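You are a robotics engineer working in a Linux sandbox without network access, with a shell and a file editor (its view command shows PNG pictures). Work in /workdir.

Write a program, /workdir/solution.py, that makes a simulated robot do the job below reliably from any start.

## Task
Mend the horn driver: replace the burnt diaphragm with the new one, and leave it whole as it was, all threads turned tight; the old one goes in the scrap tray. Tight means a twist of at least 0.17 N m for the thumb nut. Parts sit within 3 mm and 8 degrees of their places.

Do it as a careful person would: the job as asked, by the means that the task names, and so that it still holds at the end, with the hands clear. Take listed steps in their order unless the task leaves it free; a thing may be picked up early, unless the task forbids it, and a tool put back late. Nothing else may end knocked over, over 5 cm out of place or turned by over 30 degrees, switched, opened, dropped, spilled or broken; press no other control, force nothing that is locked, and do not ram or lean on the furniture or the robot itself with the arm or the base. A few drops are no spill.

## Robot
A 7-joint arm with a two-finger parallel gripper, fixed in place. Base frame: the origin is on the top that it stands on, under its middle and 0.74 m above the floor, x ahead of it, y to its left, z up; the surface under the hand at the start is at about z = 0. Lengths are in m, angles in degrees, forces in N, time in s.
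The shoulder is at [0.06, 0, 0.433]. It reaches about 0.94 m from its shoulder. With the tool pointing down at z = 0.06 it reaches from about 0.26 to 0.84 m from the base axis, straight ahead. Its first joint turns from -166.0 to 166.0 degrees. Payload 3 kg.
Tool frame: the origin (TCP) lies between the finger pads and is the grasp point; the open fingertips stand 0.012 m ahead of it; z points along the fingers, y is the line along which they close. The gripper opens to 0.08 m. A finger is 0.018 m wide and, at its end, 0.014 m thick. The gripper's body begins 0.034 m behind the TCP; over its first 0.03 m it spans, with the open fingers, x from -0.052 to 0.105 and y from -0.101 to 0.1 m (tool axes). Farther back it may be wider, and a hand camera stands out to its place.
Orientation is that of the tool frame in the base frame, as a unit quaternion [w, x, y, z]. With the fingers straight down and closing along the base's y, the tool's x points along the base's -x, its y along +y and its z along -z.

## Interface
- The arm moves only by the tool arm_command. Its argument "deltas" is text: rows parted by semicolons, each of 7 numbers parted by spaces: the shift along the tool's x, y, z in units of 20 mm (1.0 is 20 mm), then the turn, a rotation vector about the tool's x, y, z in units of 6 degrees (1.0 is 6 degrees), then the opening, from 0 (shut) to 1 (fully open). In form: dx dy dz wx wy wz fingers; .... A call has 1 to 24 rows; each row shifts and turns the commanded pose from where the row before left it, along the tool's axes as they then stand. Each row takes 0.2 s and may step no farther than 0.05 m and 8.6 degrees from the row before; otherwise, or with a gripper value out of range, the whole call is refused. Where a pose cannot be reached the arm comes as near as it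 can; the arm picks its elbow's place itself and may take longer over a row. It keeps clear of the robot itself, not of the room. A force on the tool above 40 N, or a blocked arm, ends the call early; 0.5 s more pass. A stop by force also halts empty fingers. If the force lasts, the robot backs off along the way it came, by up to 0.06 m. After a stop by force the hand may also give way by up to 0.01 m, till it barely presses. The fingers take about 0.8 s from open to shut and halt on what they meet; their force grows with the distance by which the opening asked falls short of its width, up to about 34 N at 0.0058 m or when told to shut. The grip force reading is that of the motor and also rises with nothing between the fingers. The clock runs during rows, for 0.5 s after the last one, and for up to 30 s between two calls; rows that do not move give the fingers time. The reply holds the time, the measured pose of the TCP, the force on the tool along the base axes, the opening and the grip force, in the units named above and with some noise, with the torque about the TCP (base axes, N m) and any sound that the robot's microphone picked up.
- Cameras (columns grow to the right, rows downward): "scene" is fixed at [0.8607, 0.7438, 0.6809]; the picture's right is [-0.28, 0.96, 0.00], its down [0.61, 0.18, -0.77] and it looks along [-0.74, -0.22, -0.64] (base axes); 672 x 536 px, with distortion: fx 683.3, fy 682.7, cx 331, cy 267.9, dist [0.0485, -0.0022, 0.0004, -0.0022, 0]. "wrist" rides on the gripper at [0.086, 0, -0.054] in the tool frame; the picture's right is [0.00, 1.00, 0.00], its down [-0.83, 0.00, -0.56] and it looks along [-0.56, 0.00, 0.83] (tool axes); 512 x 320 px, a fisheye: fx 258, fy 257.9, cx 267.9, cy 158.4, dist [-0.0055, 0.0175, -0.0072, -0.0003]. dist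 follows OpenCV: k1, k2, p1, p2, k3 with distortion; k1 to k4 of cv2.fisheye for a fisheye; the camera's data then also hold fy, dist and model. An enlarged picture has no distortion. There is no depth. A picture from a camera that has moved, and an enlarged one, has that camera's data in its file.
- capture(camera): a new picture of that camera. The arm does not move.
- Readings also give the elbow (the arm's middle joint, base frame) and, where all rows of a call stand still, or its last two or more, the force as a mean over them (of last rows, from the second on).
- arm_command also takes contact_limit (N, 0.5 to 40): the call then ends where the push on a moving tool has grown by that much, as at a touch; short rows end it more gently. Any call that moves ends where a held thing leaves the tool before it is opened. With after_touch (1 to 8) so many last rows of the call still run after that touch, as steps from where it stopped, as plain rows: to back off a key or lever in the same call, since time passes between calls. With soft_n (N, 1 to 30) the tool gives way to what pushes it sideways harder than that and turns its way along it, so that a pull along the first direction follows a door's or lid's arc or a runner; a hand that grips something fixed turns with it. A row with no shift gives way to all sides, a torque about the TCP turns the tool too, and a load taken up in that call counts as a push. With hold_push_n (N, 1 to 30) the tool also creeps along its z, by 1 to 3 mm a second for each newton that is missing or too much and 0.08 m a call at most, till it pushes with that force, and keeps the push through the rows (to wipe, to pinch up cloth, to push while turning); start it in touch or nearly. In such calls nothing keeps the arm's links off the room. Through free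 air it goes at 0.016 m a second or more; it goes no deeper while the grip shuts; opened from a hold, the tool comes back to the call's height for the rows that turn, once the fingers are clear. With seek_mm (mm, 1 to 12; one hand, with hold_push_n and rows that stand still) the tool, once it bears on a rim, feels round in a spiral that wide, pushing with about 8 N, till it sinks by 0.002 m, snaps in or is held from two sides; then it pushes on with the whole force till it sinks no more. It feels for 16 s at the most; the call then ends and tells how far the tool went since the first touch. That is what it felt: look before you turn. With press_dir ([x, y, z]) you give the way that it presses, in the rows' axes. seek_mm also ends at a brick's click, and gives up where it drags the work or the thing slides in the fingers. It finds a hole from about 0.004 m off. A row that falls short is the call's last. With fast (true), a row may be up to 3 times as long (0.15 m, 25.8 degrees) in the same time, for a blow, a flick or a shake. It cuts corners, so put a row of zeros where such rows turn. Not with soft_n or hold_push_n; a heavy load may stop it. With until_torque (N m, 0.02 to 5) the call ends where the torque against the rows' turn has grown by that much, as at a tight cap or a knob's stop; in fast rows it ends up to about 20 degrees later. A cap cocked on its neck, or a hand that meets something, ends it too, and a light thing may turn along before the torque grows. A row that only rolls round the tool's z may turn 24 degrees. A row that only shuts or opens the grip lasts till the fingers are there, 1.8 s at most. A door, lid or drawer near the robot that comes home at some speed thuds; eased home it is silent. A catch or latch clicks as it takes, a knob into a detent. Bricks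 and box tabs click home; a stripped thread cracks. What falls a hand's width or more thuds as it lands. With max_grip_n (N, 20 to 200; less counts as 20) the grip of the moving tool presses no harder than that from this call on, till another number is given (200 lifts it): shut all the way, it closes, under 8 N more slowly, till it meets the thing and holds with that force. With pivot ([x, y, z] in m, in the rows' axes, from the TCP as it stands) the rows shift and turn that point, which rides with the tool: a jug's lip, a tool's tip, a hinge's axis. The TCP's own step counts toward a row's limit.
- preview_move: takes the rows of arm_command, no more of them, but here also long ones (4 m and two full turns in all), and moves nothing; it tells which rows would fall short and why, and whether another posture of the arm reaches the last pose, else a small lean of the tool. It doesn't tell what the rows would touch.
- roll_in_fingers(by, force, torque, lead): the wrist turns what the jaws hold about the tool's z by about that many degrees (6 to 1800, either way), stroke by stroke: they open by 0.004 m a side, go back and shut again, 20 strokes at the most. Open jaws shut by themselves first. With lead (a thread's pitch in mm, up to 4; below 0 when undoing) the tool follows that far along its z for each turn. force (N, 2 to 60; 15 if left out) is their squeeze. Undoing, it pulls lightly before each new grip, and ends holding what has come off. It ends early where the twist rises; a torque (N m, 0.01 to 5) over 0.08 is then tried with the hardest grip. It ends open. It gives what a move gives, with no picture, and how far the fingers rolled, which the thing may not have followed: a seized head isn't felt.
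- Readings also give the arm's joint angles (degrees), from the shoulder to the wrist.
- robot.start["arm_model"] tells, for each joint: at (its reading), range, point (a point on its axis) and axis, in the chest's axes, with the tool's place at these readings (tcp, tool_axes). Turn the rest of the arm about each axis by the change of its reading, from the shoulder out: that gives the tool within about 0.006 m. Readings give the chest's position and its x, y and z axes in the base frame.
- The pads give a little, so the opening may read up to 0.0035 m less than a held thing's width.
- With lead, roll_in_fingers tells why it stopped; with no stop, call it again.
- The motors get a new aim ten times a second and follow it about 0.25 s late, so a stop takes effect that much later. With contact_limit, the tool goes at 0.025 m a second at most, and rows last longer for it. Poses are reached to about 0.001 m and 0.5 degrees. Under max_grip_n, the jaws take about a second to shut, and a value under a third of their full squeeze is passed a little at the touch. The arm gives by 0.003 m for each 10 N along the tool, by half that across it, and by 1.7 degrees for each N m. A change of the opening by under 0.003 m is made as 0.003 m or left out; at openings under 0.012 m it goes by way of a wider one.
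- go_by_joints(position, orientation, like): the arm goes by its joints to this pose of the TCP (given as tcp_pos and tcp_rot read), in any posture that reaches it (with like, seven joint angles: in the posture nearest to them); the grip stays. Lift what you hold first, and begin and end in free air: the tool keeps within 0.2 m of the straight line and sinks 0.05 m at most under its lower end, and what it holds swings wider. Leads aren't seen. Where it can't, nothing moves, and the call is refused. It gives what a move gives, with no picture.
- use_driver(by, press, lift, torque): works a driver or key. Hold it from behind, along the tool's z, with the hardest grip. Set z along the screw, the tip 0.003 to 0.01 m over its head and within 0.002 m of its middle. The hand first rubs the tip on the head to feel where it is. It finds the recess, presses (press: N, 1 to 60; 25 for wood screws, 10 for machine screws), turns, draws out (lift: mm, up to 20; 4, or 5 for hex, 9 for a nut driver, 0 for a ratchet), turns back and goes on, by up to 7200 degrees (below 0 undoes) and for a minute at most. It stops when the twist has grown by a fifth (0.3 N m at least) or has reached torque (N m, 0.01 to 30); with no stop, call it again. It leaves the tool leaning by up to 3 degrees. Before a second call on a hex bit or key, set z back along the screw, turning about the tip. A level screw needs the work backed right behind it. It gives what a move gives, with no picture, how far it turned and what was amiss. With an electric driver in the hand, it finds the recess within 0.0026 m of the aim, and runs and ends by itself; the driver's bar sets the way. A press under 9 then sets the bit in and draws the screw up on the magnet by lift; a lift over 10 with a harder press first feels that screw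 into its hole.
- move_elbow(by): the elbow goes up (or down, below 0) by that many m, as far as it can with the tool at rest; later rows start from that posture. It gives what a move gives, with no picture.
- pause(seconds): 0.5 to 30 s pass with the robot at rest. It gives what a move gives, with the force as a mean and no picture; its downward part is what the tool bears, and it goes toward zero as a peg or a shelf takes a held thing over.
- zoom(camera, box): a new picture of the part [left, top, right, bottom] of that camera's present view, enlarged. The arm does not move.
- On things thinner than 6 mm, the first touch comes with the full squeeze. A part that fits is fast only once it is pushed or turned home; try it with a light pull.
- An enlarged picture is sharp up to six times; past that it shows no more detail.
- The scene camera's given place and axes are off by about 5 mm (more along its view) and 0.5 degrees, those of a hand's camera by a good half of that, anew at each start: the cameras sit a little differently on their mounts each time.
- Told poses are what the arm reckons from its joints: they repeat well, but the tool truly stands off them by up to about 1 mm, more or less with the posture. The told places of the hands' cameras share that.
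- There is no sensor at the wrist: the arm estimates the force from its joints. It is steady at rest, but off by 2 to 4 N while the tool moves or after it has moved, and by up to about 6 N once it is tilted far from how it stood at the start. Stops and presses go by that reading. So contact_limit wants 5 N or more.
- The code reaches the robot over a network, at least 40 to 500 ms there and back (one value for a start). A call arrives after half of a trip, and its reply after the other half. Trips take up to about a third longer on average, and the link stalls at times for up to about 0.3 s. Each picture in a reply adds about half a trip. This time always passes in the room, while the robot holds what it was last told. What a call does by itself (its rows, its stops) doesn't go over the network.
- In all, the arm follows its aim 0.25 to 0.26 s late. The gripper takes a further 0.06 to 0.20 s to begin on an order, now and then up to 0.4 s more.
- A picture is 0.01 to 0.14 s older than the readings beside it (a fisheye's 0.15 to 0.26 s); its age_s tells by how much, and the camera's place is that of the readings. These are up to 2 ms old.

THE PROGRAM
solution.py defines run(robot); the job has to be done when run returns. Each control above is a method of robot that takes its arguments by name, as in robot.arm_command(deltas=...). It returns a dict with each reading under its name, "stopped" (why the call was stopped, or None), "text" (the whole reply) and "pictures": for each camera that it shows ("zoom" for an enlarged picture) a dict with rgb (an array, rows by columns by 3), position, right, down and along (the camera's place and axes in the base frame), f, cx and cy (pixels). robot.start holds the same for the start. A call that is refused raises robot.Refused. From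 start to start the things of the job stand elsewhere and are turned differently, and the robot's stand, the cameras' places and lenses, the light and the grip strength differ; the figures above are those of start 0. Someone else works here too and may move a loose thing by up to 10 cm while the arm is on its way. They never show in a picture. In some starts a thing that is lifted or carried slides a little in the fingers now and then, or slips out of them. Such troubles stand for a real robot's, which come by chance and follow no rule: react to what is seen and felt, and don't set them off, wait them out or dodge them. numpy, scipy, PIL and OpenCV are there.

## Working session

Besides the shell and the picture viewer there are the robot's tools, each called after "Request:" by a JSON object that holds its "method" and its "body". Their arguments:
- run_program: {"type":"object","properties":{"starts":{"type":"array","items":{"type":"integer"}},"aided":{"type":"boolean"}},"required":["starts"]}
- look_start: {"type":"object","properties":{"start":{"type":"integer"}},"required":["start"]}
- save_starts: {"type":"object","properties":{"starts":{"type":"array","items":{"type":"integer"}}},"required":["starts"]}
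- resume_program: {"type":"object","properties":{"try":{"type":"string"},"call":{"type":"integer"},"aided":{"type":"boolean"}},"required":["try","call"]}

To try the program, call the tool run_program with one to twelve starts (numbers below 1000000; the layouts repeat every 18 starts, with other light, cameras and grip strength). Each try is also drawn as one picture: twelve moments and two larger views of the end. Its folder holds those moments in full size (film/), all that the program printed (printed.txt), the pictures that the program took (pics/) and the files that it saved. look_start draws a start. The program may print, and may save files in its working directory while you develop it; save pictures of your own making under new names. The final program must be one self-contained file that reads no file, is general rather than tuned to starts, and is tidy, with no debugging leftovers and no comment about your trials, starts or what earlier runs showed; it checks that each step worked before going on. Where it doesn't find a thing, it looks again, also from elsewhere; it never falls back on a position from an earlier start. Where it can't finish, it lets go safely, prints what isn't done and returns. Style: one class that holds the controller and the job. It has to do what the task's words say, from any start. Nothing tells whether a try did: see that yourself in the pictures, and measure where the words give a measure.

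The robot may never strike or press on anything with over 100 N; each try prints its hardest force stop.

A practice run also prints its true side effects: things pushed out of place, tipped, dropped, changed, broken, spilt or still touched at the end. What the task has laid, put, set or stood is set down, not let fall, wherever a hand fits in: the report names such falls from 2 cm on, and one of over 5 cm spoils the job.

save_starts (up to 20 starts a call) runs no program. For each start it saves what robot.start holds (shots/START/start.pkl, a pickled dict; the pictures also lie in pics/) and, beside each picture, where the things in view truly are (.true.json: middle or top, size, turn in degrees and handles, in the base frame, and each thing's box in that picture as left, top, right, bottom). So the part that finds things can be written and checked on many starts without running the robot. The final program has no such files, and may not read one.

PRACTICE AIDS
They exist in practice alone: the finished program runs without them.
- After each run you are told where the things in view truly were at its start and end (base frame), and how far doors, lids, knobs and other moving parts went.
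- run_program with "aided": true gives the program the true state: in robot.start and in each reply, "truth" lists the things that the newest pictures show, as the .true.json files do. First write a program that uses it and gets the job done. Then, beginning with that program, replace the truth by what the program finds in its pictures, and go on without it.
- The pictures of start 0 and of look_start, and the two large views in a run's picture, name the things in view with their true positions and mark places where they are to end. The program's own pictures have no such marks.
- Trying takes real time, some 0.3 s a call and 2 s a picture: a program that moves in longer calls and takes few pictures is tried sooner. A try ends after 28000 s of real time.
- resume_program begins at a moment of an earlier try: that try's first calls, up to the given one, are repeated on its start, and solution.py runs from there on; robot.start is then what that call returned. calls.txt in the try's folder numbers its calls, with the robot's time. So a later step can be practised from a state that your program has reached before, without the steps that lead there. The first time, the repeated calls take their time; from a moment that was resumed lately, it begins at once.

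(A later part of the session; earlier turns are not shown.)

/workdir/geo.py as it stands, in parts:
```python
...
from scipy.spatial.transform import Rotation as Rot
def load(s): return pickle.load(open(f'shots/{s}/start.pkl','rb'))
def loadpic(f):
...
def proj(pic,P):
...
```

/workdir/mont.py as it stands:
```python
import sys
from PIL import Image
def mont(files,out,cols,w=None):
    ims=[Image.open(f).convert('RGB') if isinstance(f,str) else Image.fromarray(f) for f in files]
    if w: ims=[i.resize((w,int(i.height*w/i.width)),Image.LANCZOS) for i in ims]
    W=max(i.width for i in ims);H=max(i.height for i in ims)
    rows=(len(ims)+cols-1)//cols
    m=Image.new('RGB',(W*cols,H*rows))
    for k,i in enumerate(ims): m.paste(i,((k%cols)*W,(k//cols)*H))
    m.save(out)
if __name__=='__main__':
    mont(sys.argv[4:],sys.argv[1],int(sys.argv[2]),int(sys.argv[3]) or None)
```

View /workdir/v/a.png

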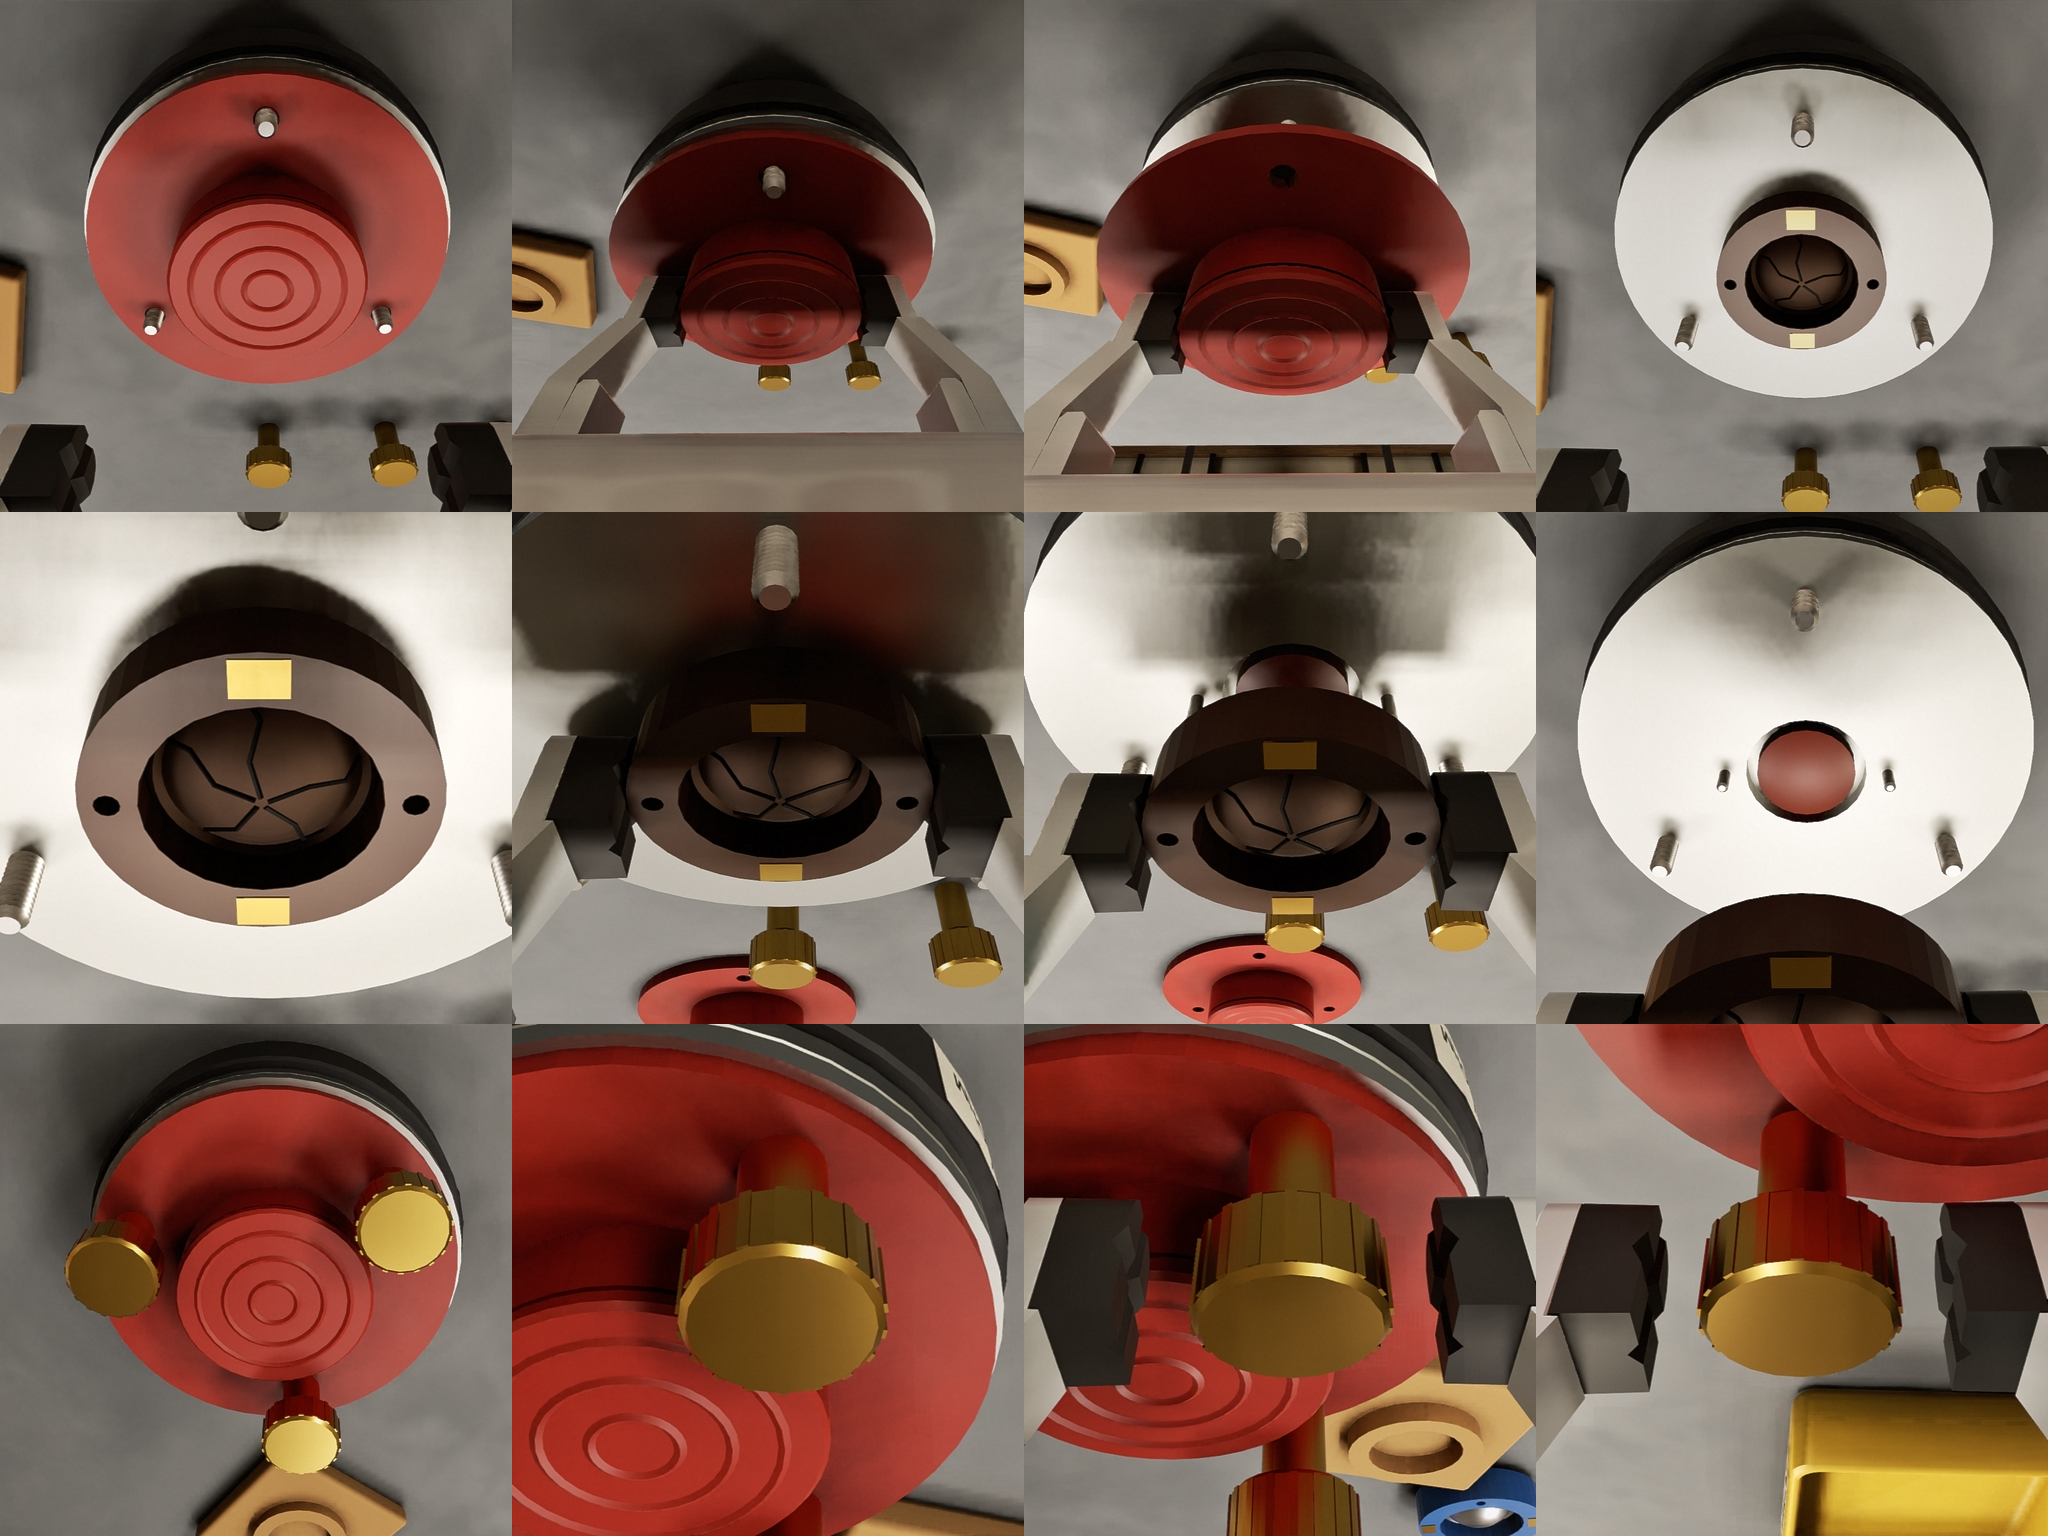

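```bash
cd /workdir && cat > colstat.py <<'E'
import numpy as np, cv2, json, glob, os
from geo import *
S=sorted(int(os.path.basename(d)) for d in glob.glob('shots/*'))
def bal(rgb):
    f=rgb.astype(np.float32); mx=f.max(2); mn=f.min(2); m=((mx-mn)<0.27*mx)&(mx>50)&(mx<190)
    g=np.median(f[m]/f[m].mean(1,keepdims=True),0); return f/g,g,np.median(f[m].mean(1))
def hs(c):
    h=cv2.cvtColor(np.float32(c).reshape(1,1,3)/255,cv2.COLOR_RGB2HSV)[0,0]; return '%3d %.2f %.2f'%tuple(h)
for s in S:
    d=load(s); T={}
    for c in('wrist','scene'):
        for x in json.load(open(f'shots/{s}/pics/000_{c}.true.json'))['things']: T[x['name']]=x
    pic=d['pictures']['scene']; f,g,v=bal(pic['rgb']); _,gw,vw=bal(d['pictures']['wrist']['rgb'])
    def ring(c,r,z):
        a=np.linspace(0,6.28,40); P=np.stack([c[0]+r*np.cos(a),c[1]+r*np.sin(a),0*a+z],1); uv=proj(pic,P).round().astype(int)
        ok=(uv>=0).all(1)&(uv[:,0]<672)&(uv[:,1]<536)
        return hs(np.median(f[uv[ok,1],uv[ok,0]],0)) if ok.sum()>5 else '      -      '
    o=[]
    for n,r,z in(('driver cover',0.02,0.074),('new diaphragm',0.021,0.012),('scrap',0.03,0.004),('cork rest',0.03,0.01),('thumb nut',0.003,0.088)):
        o.append(ring(T[n].get('centre',T[n].get('top')),r,z) if n in T else '      -      ')
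    print('%2d'%s,g.round(2),int(v),gw.round(2),int(vw),' | '.join(o),np.round(pic['position'],2),int(pic['f']))
E
python3 colstat.py
```

```text
 0 [1.09 0.98 0.93] 95 [1.07 0.99 0.95] 100   7 0.85 0.49 |  13 0.59 0.35 |  43 0.80 0.70 |  31 0.62 0.41 |  37 0.81 0.39 [0.86 0.74 0.68] 683
 1 [1.11 1.   0.89] 112 [1.08 1.01 0.91] 94   6 0.82 0.65 | 218 0.78 0.42 |  45 0.79 0.80 |       -       |  36 0.90 0.31 [-0.03  1.08  0.79] 654
 2 [1.08 1.   0.92] 100 [1.05 1.   0.94] 95   5 0.86 0.53 | 226 0.46 0.44 |  40 0.84 0.61 |       -       |  35 0.79 0.28 [ 0.69 -1.19  0.87] 718
 3 [1.05 0.98 0.97] 116 [1.02 0.99 0.99] 122   4 0.79 0.63 | 170 0.29 0.32 |  40 0.83 0.65 |       -       |  32 0.74 0.33 [ 0.45 -0.89  0.87] 625
 4 [1.03 1.   0.97] 110 [1.05 1.01 0.95] 110   5 0.80 0.54 | 217 0.33 0.40 |  44 0.75 0.76 |  32 0.54 0.66 |  33 0.84 0.31 [0.36 0.24 0.78] 577
 5 [1.06 1.   0.94] 109 [1.02 1.01 0.97] 118   4 0.76 0.56 | 212 0.25 0.24 |  43 0.80 0.65 |       -       |  25 0.81 0.35 [0.15 1.08 0.74] 641
 6 [1.09 1.   0.91] 89 [1.03 1.   0.97] 101   5 0.87 0.49 | 219 0.70 0.46 |  44 0.81 0.66 |       -       |  35 0.89 0.29 [0.19 0.81 0.72] 662
 7 [1.08 1.   0.91] 89 [1.04 1.   0.96] 120   4 0.88 0.36 | 215 0.66 0.39 |  41 0.80 0.58 |  32 0.58 0.53 |  33 0.88 0.17 [0.13 1.2  0.66] 600
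 8 [1.06 0.99 0.94] 100 [1.07 0.99 0.94] 87   6 0.84 0.53 | 231 0.46 0.23 |  43 0.79 0.69 |       -       |  35 0.83 0.33 [-0.26  0.36  0.78] 718
 9 [1.09 1.   0.9 ] 120 [1.08 0.99 0.92] 149   5 0.82 0.59 | 213 0.61 0.44 |  49 0.75 0.73 |  34 0.53 0.64 |  33 0.43 0.35 [ 0.42 -0.31  0.62] 628
10 [1.07 0.98 0.95] 98 [1.12 0.98 0.9 ] 111   5 0.85 0.51 | 219 0.74 0.37 |  46 0.78 0.68 |  29 0.56 0.56 |  35 0.85 0.30 [0.95 0.72 0.6 ] 622
11 [1.05 1.01 0.94] 90 [1.03 1.01 0.96] 82   5 0.87 0.47 | 217 0.73 0.48 |  43 0.80 0.66 |       -       |  34 0.93 0.22 [-0.06  1.18  0.62] 612
12 [0.99 1.01 1.  ] 76 [0.96 1.01 1.03] 74   8 0.90 0.30 |  30 0.38 0.29 |  40 0.88 0.47 |  25 0.55 0.39 |   2 0.98 0.19 [-0.16  0.97  0.82] 557
13 [1.05 1.01 0.95] 98 [1.07 1.   0.94] 81  19 0.88 0.32 | 214 0.09 0.31 |  44 0.78 0.69 |  20 0.78 0.38 |  11 1.00 0.22 [-0.14  0.89  0.78] 718
14 [1.07 0.99 0.94] 111 [1.11 0.98 0.91] 120   5 0.84 0.58 | 208 0.38 0.32 |  47 0.76 0.75 |       -       |  36 0.72 0.31 [0.44 0.95 0.78] 631
15 [1.03 1.   0.97] 102 [1.05 1.   0.95] 129   5 0.82 0.55 | 204 0.47 0.37 |  39 0.86 0.50 |       -       |  33 0.75 0.34 [0.59 0.74 0.81] 634
16 [1.08 1.01 0.92] 131 [1.07 1.01 0.92] 130   5 0.79 0.64 | 227 0.07 0.39 |  48 0.73 0.79 |       -       |  16 0.02 0.47 [0.99 0.44 0.81] 690
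17 [1.06 1.01 0.93] 116 [1.1 1.  0.9] 127   7 0.81 0.59 | 216 0.20 0.33 |  46 0.75 0.75 |  33 0.51 0.69 |  29 0.79 0.37 [ 1.   -0.23  0.86] 504
18 [1.02 1.02 0.96] 114 [1.08 1.   0.92] 131   5 0.81 0.56 | 232 0.06 0.35 |  48 0.74 0.77 |  15 0.26 0.45 |   5 0.84 0.58 [1.06 0.83 0.97] 718
21 [1.12 0.99 0.89] 106 [1.11 0.99 0.9 ] 123   5 0.83 0.57 | 218 0.72 0.39 |  47 0.78 0.70 |       -       |  35 0.93 0.25 [ 0.47 -0.93  0.82] 619
27 [1.08 1.   0.91] 130 [0.98 1.02 1.  ] 146   7 0.81 0.65 |  36 0.69 0.36 |  49 0.73 0.82 |  20 0.37 0.54 |  42 0.63 0.48 [1.29 0.35 0.66] 718
28 [1.09 0.99 0.93] 118 [1.1  0.98 0.92] 133   5 0.80 0.58 | 211 0.23 0.26 |  48 0.73 0.71 |       -       |  35 0.88 0.31 [-0.11  0.33  0.73] 592
30 [1.06 1.01 0.93] 100 [1.11 1.   0.89] 81   6 0.84 0.55 | 227 0.49 0.28 |  43 0.80 0.69 |       -       |  35 0.87 0.31 [-0.3   1.27  0.99] 718
31 [1.07 1.01 0.92] 131 [1.11 1.   0.89] 124   5 0.81 0.67 | 217 0.52 0.76 |  49 0.73 0.83 |       -       |  37 0.81 0.40 [1.09 0.46 0.77] 573
36 [1.03 1.01 0.96] 104 [1.06 1.01 0.94] 92   6 0.82 0.51 | 349 0.53 0.30 |  45 0.78 0.77 |  31 0.54 0.49 |  35 0.79 0.44 [0.87 0.77 0.66] 679
49 [1.08 1.   0.92] 107 [1.1  0.99 0.91] 93   5 0.81 0.56 | 223 0.21 0.34 |  45 0.77 0.73 |       -       |  31 0.87 0.36 [1.03 0.34 0.85] 577
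```

```bash
cd /workdir && python3 mont.py v/a.png 3 0 runs/008_start{0,3,9,10,12,13}/pics/001_zoom.png
```

```text
(no output)
```

View /workdir/v/a.png

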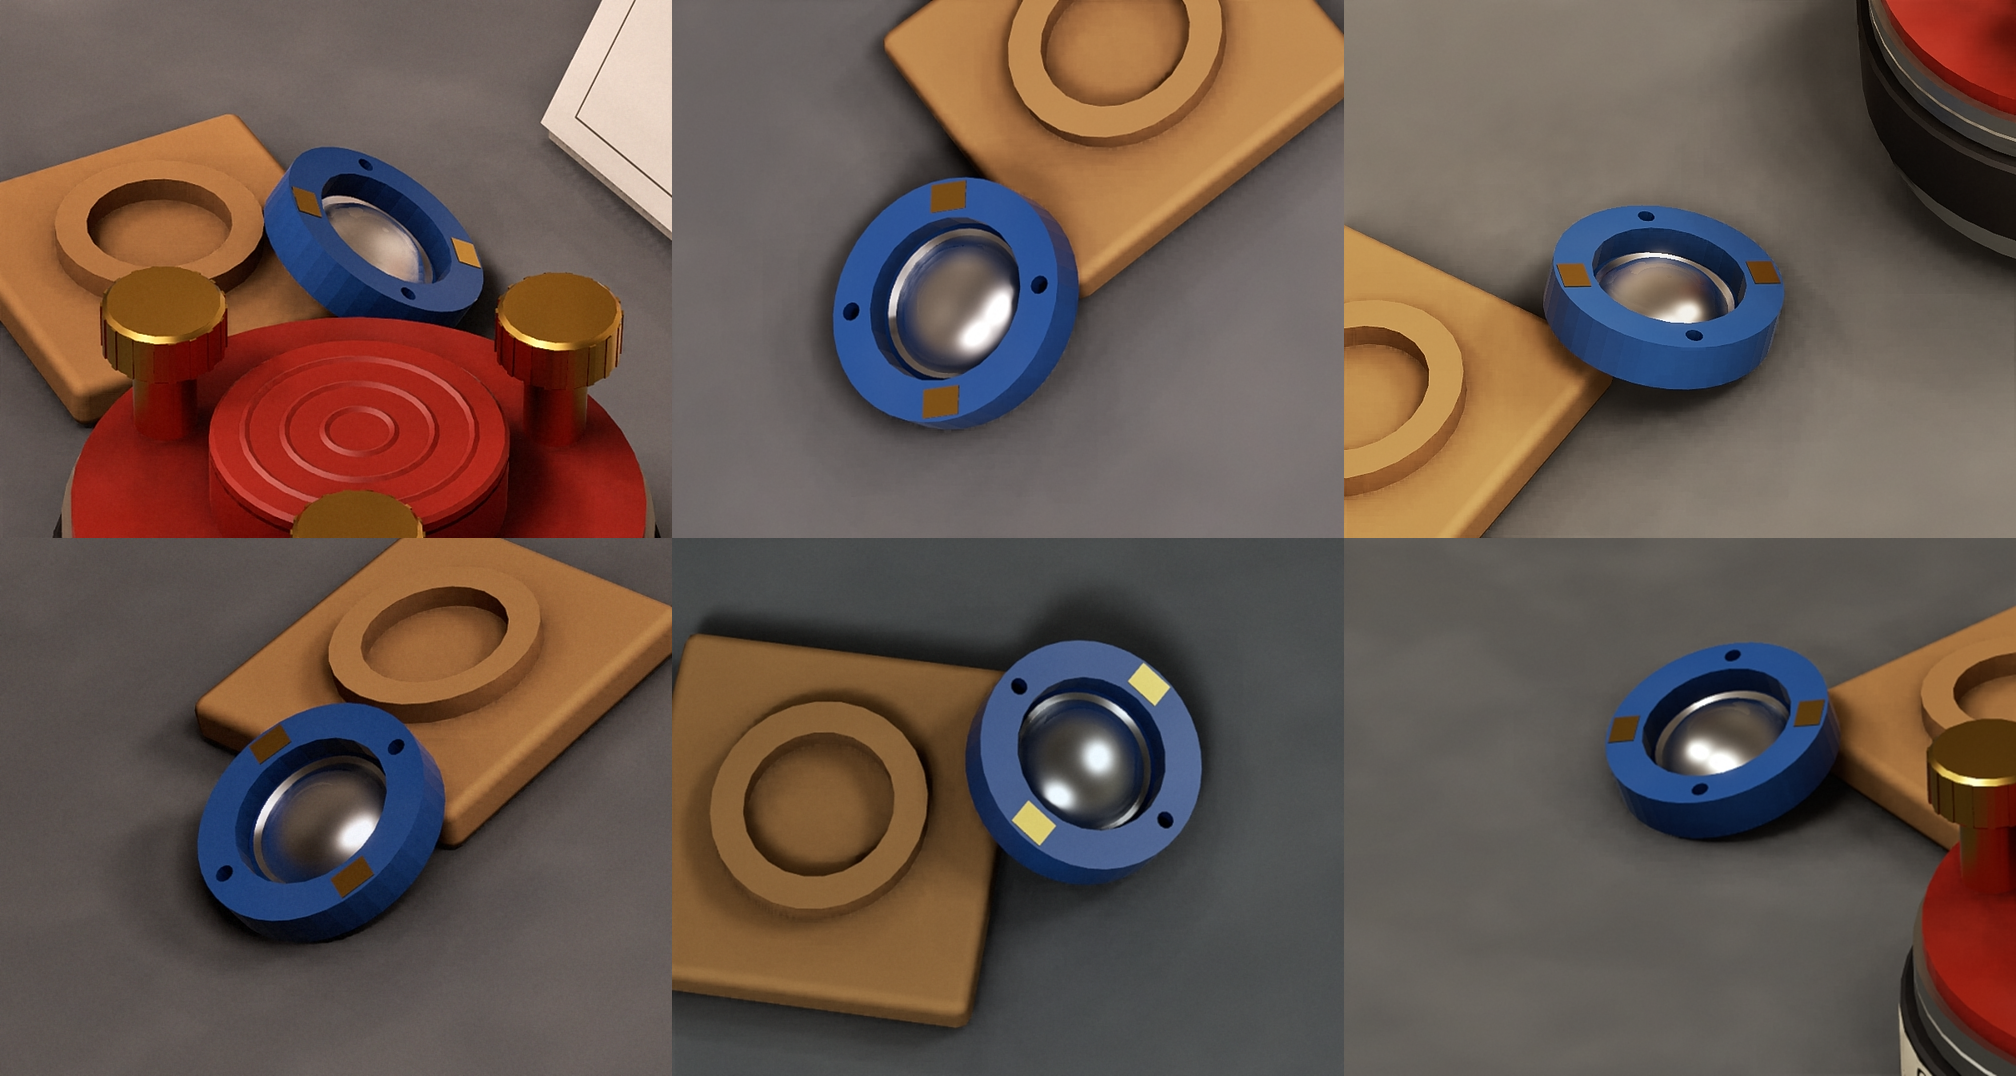

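```bash
mkdir -p /workdir/src && cd /workdir && cat > src/a_head.py <<'E'
"""Replace the burnt diaphragm of a horn driver and close the driver again."""
import cv2
import numpy as np
from scipy.ndimage import gaussian_filter1d
from scipy.spatial.transform import Rotation

UP = np.array([0.0, 0.0, 1.0])
UPRIGHT = np.zeros(3)
FINGERS_DOWN = np.diag([-1.0, 1.0, -1.0])
SHOULDER = np.array([0.06, 0.0, 0.433])
FULL_OPENING = 0.08
TURN_RANGE = (-95.0, 185.0)     # the hand's turn from its bearing that suits the last joint

# Hue range (degrees), least and most saturation, after white balance.
COLOURS = {
    'red': (-18, 16, 0.42, 1.0),
    'blue': (195, 260, 0.25, 1.0),
    'yellow': (36, 56, 0.60, 1.0),
    'brass': (24, 62, 0.35, 1.0),
    'cork': (22, 38, 0.38, 0.72),
    'brown': (-10, 32, 0.16, 0.75),
}
LEAFLET = (0.21, 0.0965, 0.265)  # half width, half depth, height


def about_z(degrees):
    return Rotation.from_euler('z', degrees, degrees=True).as_matrix()


def spin(vector):
    return Rotation.from_rotvec(vector).as_matrix()


def heading(degrees):
    a = np.radians(degrees)
    return np.stack([np.cos(a), np.sin(a), np.zeros_like(a)], -1)


def angle_of(vector):
    return np.degrees(np.arctan2(vector[1], vector[0]))


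def wrap(degrees, period=360.0):
    return (degrees + period / 2) % period - period / 2


def unit(vectors):
    return vectors / np.maximum(np.linalg.norm(vectors, axis=-1, keepdims=True), 1e-12)


def at_height(point, z):
    return np.array([point[0], point[1], z])


def apart(a, b):
    """Horizontal distance."""
    return np.linalg.norm(np.asarray(a)[..., :2] - np.asarray(b)[..., :2], axis=-1)


def bearing(point):
    return angle_of(point - SHOULDER)


def lean_of(axis):
    """The shortest rotation vector that takes the vertical to this axis."""
    return unit(np.cross(UP, axis)) * np.arccos(np.clip(axis[2], -1, 1))


def tool_axes(turn, lean):
    return spin(lean) @ about_z(turn) @ FINGERS_DOWN


def project(view, points):
    """Pixel places of base-frame points; what the lens cannot see lands outside the picture."""
    v = (points - view['eye']) @ view['axes'].T
    off = np.maximum(np.hypot(v[..., 0], v[..., 1]), 1e-9)
    angle = np.arctan2(off, v[..., 2])
    k = view.get('dist')
    if view.get('model') == 'fisheye':
        seen = angle < 1.35
        a2 = angle ** 2
        scale = angle * (1 + a2 * (k[0] + a2 * (k[1] + a2 * (k[2] + a2 * k[3])))) / off
        x, y = v[..., 0] * scale, v[..., 1] * scale
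    else:
        seen = angle < (1.2 if k is None else 0.85)
        depth = np.where(seen, v[..., 2], 1.0)
        x, y = v[..., 0] / depth, v[..., 1] / depth
        if k is not None:
            r2 = x * x + y * y
            scale = 1 + r2 * (k[0] + r2 * (k[1] + r2 * k[4]))
            x, y = (x * scale + 2 * k[2] * x * y + k[3] * (r2 + 2 * x * x),
                    y * scale + 2 * k[3] * x * y + k[2] * (r2 + 2 * y * y))
    pixels = np.stack([view['f'] * x + view['cx'], view.get('fy', view['f']) * y + view['cy']], -1)
    return np.where(seen[..., None], pixels, -99.0).astype(np.float32)


def sample(view, image, points, outside=0.0):
    """An image's values at a two-dimensional array of base-frame points."""
    pixels = project(view, points)
    return cv2.remap(image.astype(np.float32, copy=False), pixels, None, cv2.INTER_LINEAR,
                     borderMode=cv2.BORDER_CONSTANT, borderValue=(outside,) * 3)


def mask_of(view, colour):
    hue, saturation, value = cv2.split(view['hsv'])
    if colour == 'table':
        return (saturation < 0.2) & (value > 0.45 * view['level']) & (value < 1.45 * view['level'])
    if colour == 'paper':
        return (saturation < 0.3) & (value > 1.4 * view['level'])
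    low, high, palest, deepest = COLOURS[colour]
    return (((hue - low) % 360 < high - low) & (saturation >= palest) & (saturation <= deepest)
            & (value > 0.04))


def level_grid(centre, half, step, z):
    line = np.arange(-half, half, step)
    x, y = np.meshgrid(centre[0] + line, centre[1] + line)
    return np.stack([x, y, np.full_like(x, z)], -1)


def prism(centre, turn, halves, height):
    """An upright convex body as rows (normal, offset); halves: its faces' distances all round."""
    normals = heading(turn + np.arange(len(halves)) * 360.0 / len(halves))
    sides = np.column_stack([normals, normals @ at_height(centre, 0) + halves])
    return np.vstack([sides, [0, 0, 1, height]])


def post(centre, radius, height):
    return prism(centre, 0, [radius] * 12, height)


def tent(centre, turn):
    half_width, half_depth, height = LEAFLET
    body = prism(centre, turn, [half_depth, half_width] * 2, height)
    for face in (0, 2):
        body[face, 2] = half_depth / height
        body[face] /= np.linalg.norm(body[face, :3])
    return body
E
cat > src/t_survey.py <<'E'
import sys,os,json,glob,pickle,time
exec(open('src/a_head.py').read())
def mkview(pic):
    v=dict(pic); v['eye']=np.array(pic['position']); v['axes']=np.array([pic['right'],pic['down'],pic['along']])
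    f=pic['rgb'].astype(np.float32)/255; top=f.max(2); m=(top-f.min(2)<0.27*top)&(top>0.18)&(top<0.75)
    g=np.median(f[m]/f[m].mean(1,keepdims=True),0); v['level']=np.median(f[m].mean(1))
    v['image']=f/g; v['hsv']=cv2.cvtColor(v['image'],cv2.COLOR_RGB2HSV); return v
def patches(view,colour,z,area,centre=SHOULDER,half=1.0,step=0.0025):
    grid=level_grid(centre,half,step,z)
    mask=(sample(view,mask_of(view,colour),grid)>0.5).astype(np.uint8)
    table=sample(view,mask_of(view,'table'),grid,np.nan)
    mask=cv2.morphologyEx(mask,cv2.MORPH_CLOSE,np.ones((3,3),np.uint8))
    found=[]
    for c in cv2.findContours(mask,cv2.RETR_EXTERNAL,cv2.CHAIN_APPROX_SIMPLE)[0]:
        hull=cv2.convexHull(c); ratio=cv2.contourArea(hull)*step**2/area
        if not 0.3<ratio<3: continue
        (x,y),sides,turn=cv2.minAreaRect(hull)
        outline=hull[:,0].astype(float); 
        ring=heading(np.arange(0,360,10))[:,:2]*(max(sides)/2+0.03/step)+(x,y)
        around=cv2.remap(table,ring[None].astype(np.float32),None,cv2.INTER_NEAREST)
        if np.isfinite(around).sum()<10: continue
        score=min(ratio,1/ratio)**0.5*np.nanmean(around)*min(sides)/max(sides)
        found.append((score,grid[0,0]+[x*step,y*step,0],turn+(90 if sides[1]>sides[0] else 0),ratio))
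    return sorted(found,key=lambda f:-f[0])
def leaflet(view,driver):
    hw,hd,h=LEAFLET
    paper=cv2.GaussianBlur(mask_of(view,'paper').astype(np.float32),(0,0),1.5)
    def frame(grow):
        t=np.linspace(-1,1,14); s=np.linspace(0.05,0.95,7); g=grow/h
        across=np.concatenate([t*hw,t*hw,np.full(7,hw+grow),np.full(7,-hw-grow)])
        rise=np.concatenate([np.full(14,-g),np.full(14,1+g),s,s])
        return np.stack([hd*(rise-1),across,h*rise],-1)
    pts=np.concatenate([frame(-0.012),frame(0.012)]); w=np.r_[np.full(14,2.),np.ones(28)]
    def best(turns,depths,shifts,origin):
        top=(-1e9,)
        for turn in turns:
            R=about_z(turn); d,s=np.meshgrid(depths,shifts); places=at_height(origin,0)+np.stack([d.ravel(),s.ravel(),0*d.ravel()],-1)@R.T
            v=sample(view,paper,places[:,None]+pts@R.T,np.nan)
            score=np.nan_to_num(v[:,:42]-v[:,42:],nan=0.2)@w/w.sum()
            score-=np.linalg.norm(places-at_height(origin,0),axis=1)*1e-3
            k=score.argmax()
            if score[k]>top[0]: top=(score[k],places[k],turn)
        return top
    s,p,t=best(np.arange(0,360,4),np.arange(0.16,0.46,0.01),np.arange(-0.25,0.25,0.015),driver)
    return best(t+np.arange(-4,4.1,1),np.arange(-0.012,0.0121,0.003),np.arange(-0.02,0.021,0.005),p)
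S=sorted(int(os.path.basename(d)) for d in glob.glob('shots/*'))
for s in S:
    d=pickle.load(open(f'shots/{s}/start.pkl','rb')); T={}
    for q in [x for x in S if x%18==s%18]:
      for c in('wrist','scene'):
        for x in json.load(open(f'shots/{q}/pics/000_{c}.true.json'))['things']: T[x['name']]=x
    v=mkview(d['pictures']['scene']); o='%2d'%s; t0=time.time()
    for n,col,z,a in(('driver cover','red',0.06,0.0108),('scrap','yellow',0.018,0.016),('new diaphragm','blue',0.01,0.0025),('cork rest','cork',0.008,0.007)):
        f=patches(v,col,z,a)
        if n=='driver cover': drv=f[0][1]
        if not f: o+=' | none'; continue
        tp=T.get(n); e=apart(f[0][1],tp.get('centre',tp.get('top')))*1000 if tp else -1
        o+=' | %3.0f s%.2f r%.1f n%.2f'%(e,f[0][0],f[0][3],f[1][0] if len(f)>1 else 0)
        if n=='scrap': o+=' y%3.0f'%wrap(f[0][2]-tp['yaw'],180)
    sc,p,t=leaflet(v,drv); tp=T.get('driver leaflet')
    o+=' | L %.2f'%sc
    if tp: o+=' %s %.0f'%((about_z(t).T@(p-at_height(tp['centre'],0))*1000)[:2].round(),wrap(t-90-tp['yaw']))
    print(o,'%.1fs'%(time.time()-t0))
E
python3 src/t_survey.py
```

```text
 0 |   6 s0.53 r1.1 n0.18 |  11 s0.83 r1.0 n0.00 y -0 |  25 s0.20 r0.9 n0.03 |  12 s0.65 r0.9 n0.04 | L 0.66 [ 7. -6.] -1 2.7s
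 1 |   2 s0.88 r1.0 n0.24 |   9 s0.77 r1.1 n0.00 y  0 |   7 s0.94 r1.0 n0.03 |  -1 s0.98 r1.0 n0.14 | L 0.63 [4. 1.] 1 2.0s
 2 |  15 s0.81 r1.0 n0.21 |  11 s0.62 r1.2 n0.00 y  1 |  10 s0.92 r1.1 n0.01 |  -1 s0.97 r1.0 n0.10 | L 0.65 1.8s
 3 |  13 s0.99 r1.0 n0.21 |  11 s0.71 r1.1 n0.00 y  0 |  11 s0.67 r1.0 n0.02 |  -1 s0.82 r1.0 n0.15 | L 0.60 [ 5. 21.] 0 1.8s
 4 |  10 s0.70 r1.0 n0.15 |  10 s0.61 r1.0 n0.00 y -1 |  13 s0.65 r1.1 n0.08 |  11 s0.70 r1.0 n0.00 | L 0.49 [  9. -10.] -1 2.1s
 5 |  10 s0.81 r1.0 n0.20 |  13 s0.72 r1.1 n0.00 y -1 |  15 s0.89 r1.1 n0.04 |  -1 s0.11 r3.0 n0.11 | L 0.54 1.8s
 6 |  11 s0.66 r1.1 n0.20 |   6 s0.91 r1.1 n0.00 y -1 |   2 s0.59 r1.1 n0.00 |  -1 s0.79 r1.1 n0.06 | L 0.67 1.8s
 7 |  12 s0.65 r1.1 n0.17 |  10 s0.58 r1.1 n0.00 y  1 |   6 s0.76 r1.0 n0.02 |   7 s0.86 r1.0 n0.15 | L 0.63 2.0s
 8 |   7 s0.68 r1.0 n0.17 |  10 s0.75 r1.0 n0.00 y -1 |  10 s0.66 r1.1 n0.02 |  -1 s0.92 r1.1 n0.02 | L 0.58 [-2. -4.] -1 1.9s
 9 |  17 s0.79 r1.0 n0.19 |  21 s0.74 r1.1 n0.00 y  0 |   5 s0.56 r0.9 n0.02 |   7 s0.85 r1.0 n0.12 | L 0.58 [-5. 17.] 1 1.8s
10 |   9 s0.67 r1.1 n0.11 |   2 s0.64 r1.2 n0.00 y  1 |   5 s0.48 r1.2 n0.17 |   3 s0.81 r1.0 n0.15 | L 0.66 [-2. 22.] 2 2.0s
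11 |   7 s0.64 r1.1 n0.19 |   6 s0.67 r1.2 n0.00 y  1 |   2 s0.71 r1.0 n0.02 |  -1 s0.86 r1.0 n0.12 | L 0.66 [-2. 11.] 0 2.0s
12 |  15 s0.88 r1.0 n0.21 |  19 s0.53 r1.0 n0.00 y  4 |  21 s0.65 r1.0 n0.25 |  20 s0.82 r0.9 n0.00 | L 0.62 [-6. -5.] 1 2.0s
13 |  19 s0.45 r1.2 n0.20 |  24 s0.83 r1.2 n0.00 y -0 |  37 s0.36 r1.5 n0.07 |  31 s0.45 r0.9 n0.16 | L 0.56 [28.  9.] 0 1.7s
14 |  11 s0.93 r1.0 n0.24 |  11 s0.76 r1.1 n0.00 y  0 |  14 s0.89 r1.1 n0.02 |  -1 s0.88 r0.8 n0.16 | L 0.60 2.0s
15 |  11 s0.98 r1.0 n0.18 |  16 s0.80 r1.1 n0.00 y  0 |  11 s0.95 r0.9 n0.03 |  -1 s0.95 r0.9 n0.09 | L 0.60 1.9s
16 |  18 s0.96 r1.0 n0.20 |  23 s0.82 r1.0 n0.00 y  1 |  13 s0.86 r0.9 n0.14 |  -1 s0.47 r0.6 n0.08 | L 0.55 [ 3. 27.] 1 2.2s
17 |   7 s0.96 r1.0 n0.29 |  17 s0.65 r1.1 n0.00 y  1 |  14 s0.69 r1.0 n0.20 |  13 s0.88 r1.0 n0.06 | L 0.64 [ 6. -8.] 0 1.7s
18 |  26 s0.61 r1.0 n0.26 |  15 s0.85 r1.0 n0.00 y  0 |  13 s0.24 r1.0 n0.04 |  22 s0.63 r0.8 n0.21 | L 0.61 [-18. -17.] 0 2.0s
21 |   6 s0.99 r1.0 n0.29 |   7 s0.69 r1.1 n0.00 y  1 |   5 s0.69 r0.9 n0.14 |  -1 s0.81 r1.0 n0.30 | L 0.58 [7. 9.] 0 2.1s
27 |   6 s0.57 r1.1 n0.23 |   6 s0.86 r1.1 n0.00 y -1 |  33 s0.36 r0.9 n0.08 |  11 s0.85 r1.0 n0.18 | L 0.53 [ 11. -19.] -3 2.2s
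28 |   4 s0.70 r1.1 n0.29 |   2 s0.63 r1.0 n0.00 y  0 |  19 s0.48 r0.9 n0.15 |   8 s0.79 r1.1 n0.17 | L 0.57 [ 1. -2.] -2 2.0s
30 |   7 s0.84 r1.0 n0.21 |   4 s0.78 r1.1 n0.00 y -0 |   5 s0.63 r1.0 n0.01 |   2 s0.83 r1.0 n0.09 | L 0.63 [0. 7.] 0 2.0s
31 |   7 s0.88 r1.0 n0.22 |   6 s0.76 r1.1 n0.00 y  1 |   4 s0.74 r1.0 n0.02 |   5 s0.85 r0.9 n0.19 | L 0.62 [8. 6.] 0 1.9s
36 |   8 s0.56 r1.1 n0.22 |   4 s0.82 r1.1 n0.00 y -0 |  22 s0.26 r0.9 n0.17 |   7 s0.64 r0.8 n0.17 | L 0.67 [  3. -17.] -1 2.1s
49 |   5 s0.99 r1.0 n0.23 |  17 s0.78 r1.1 n0.00 y  0 |  18 s0.21 r0.4 n0.19 |   9 s0.83 r1.0 n0.38 | L 0.65 [10. -3.] 1 1.8s
```

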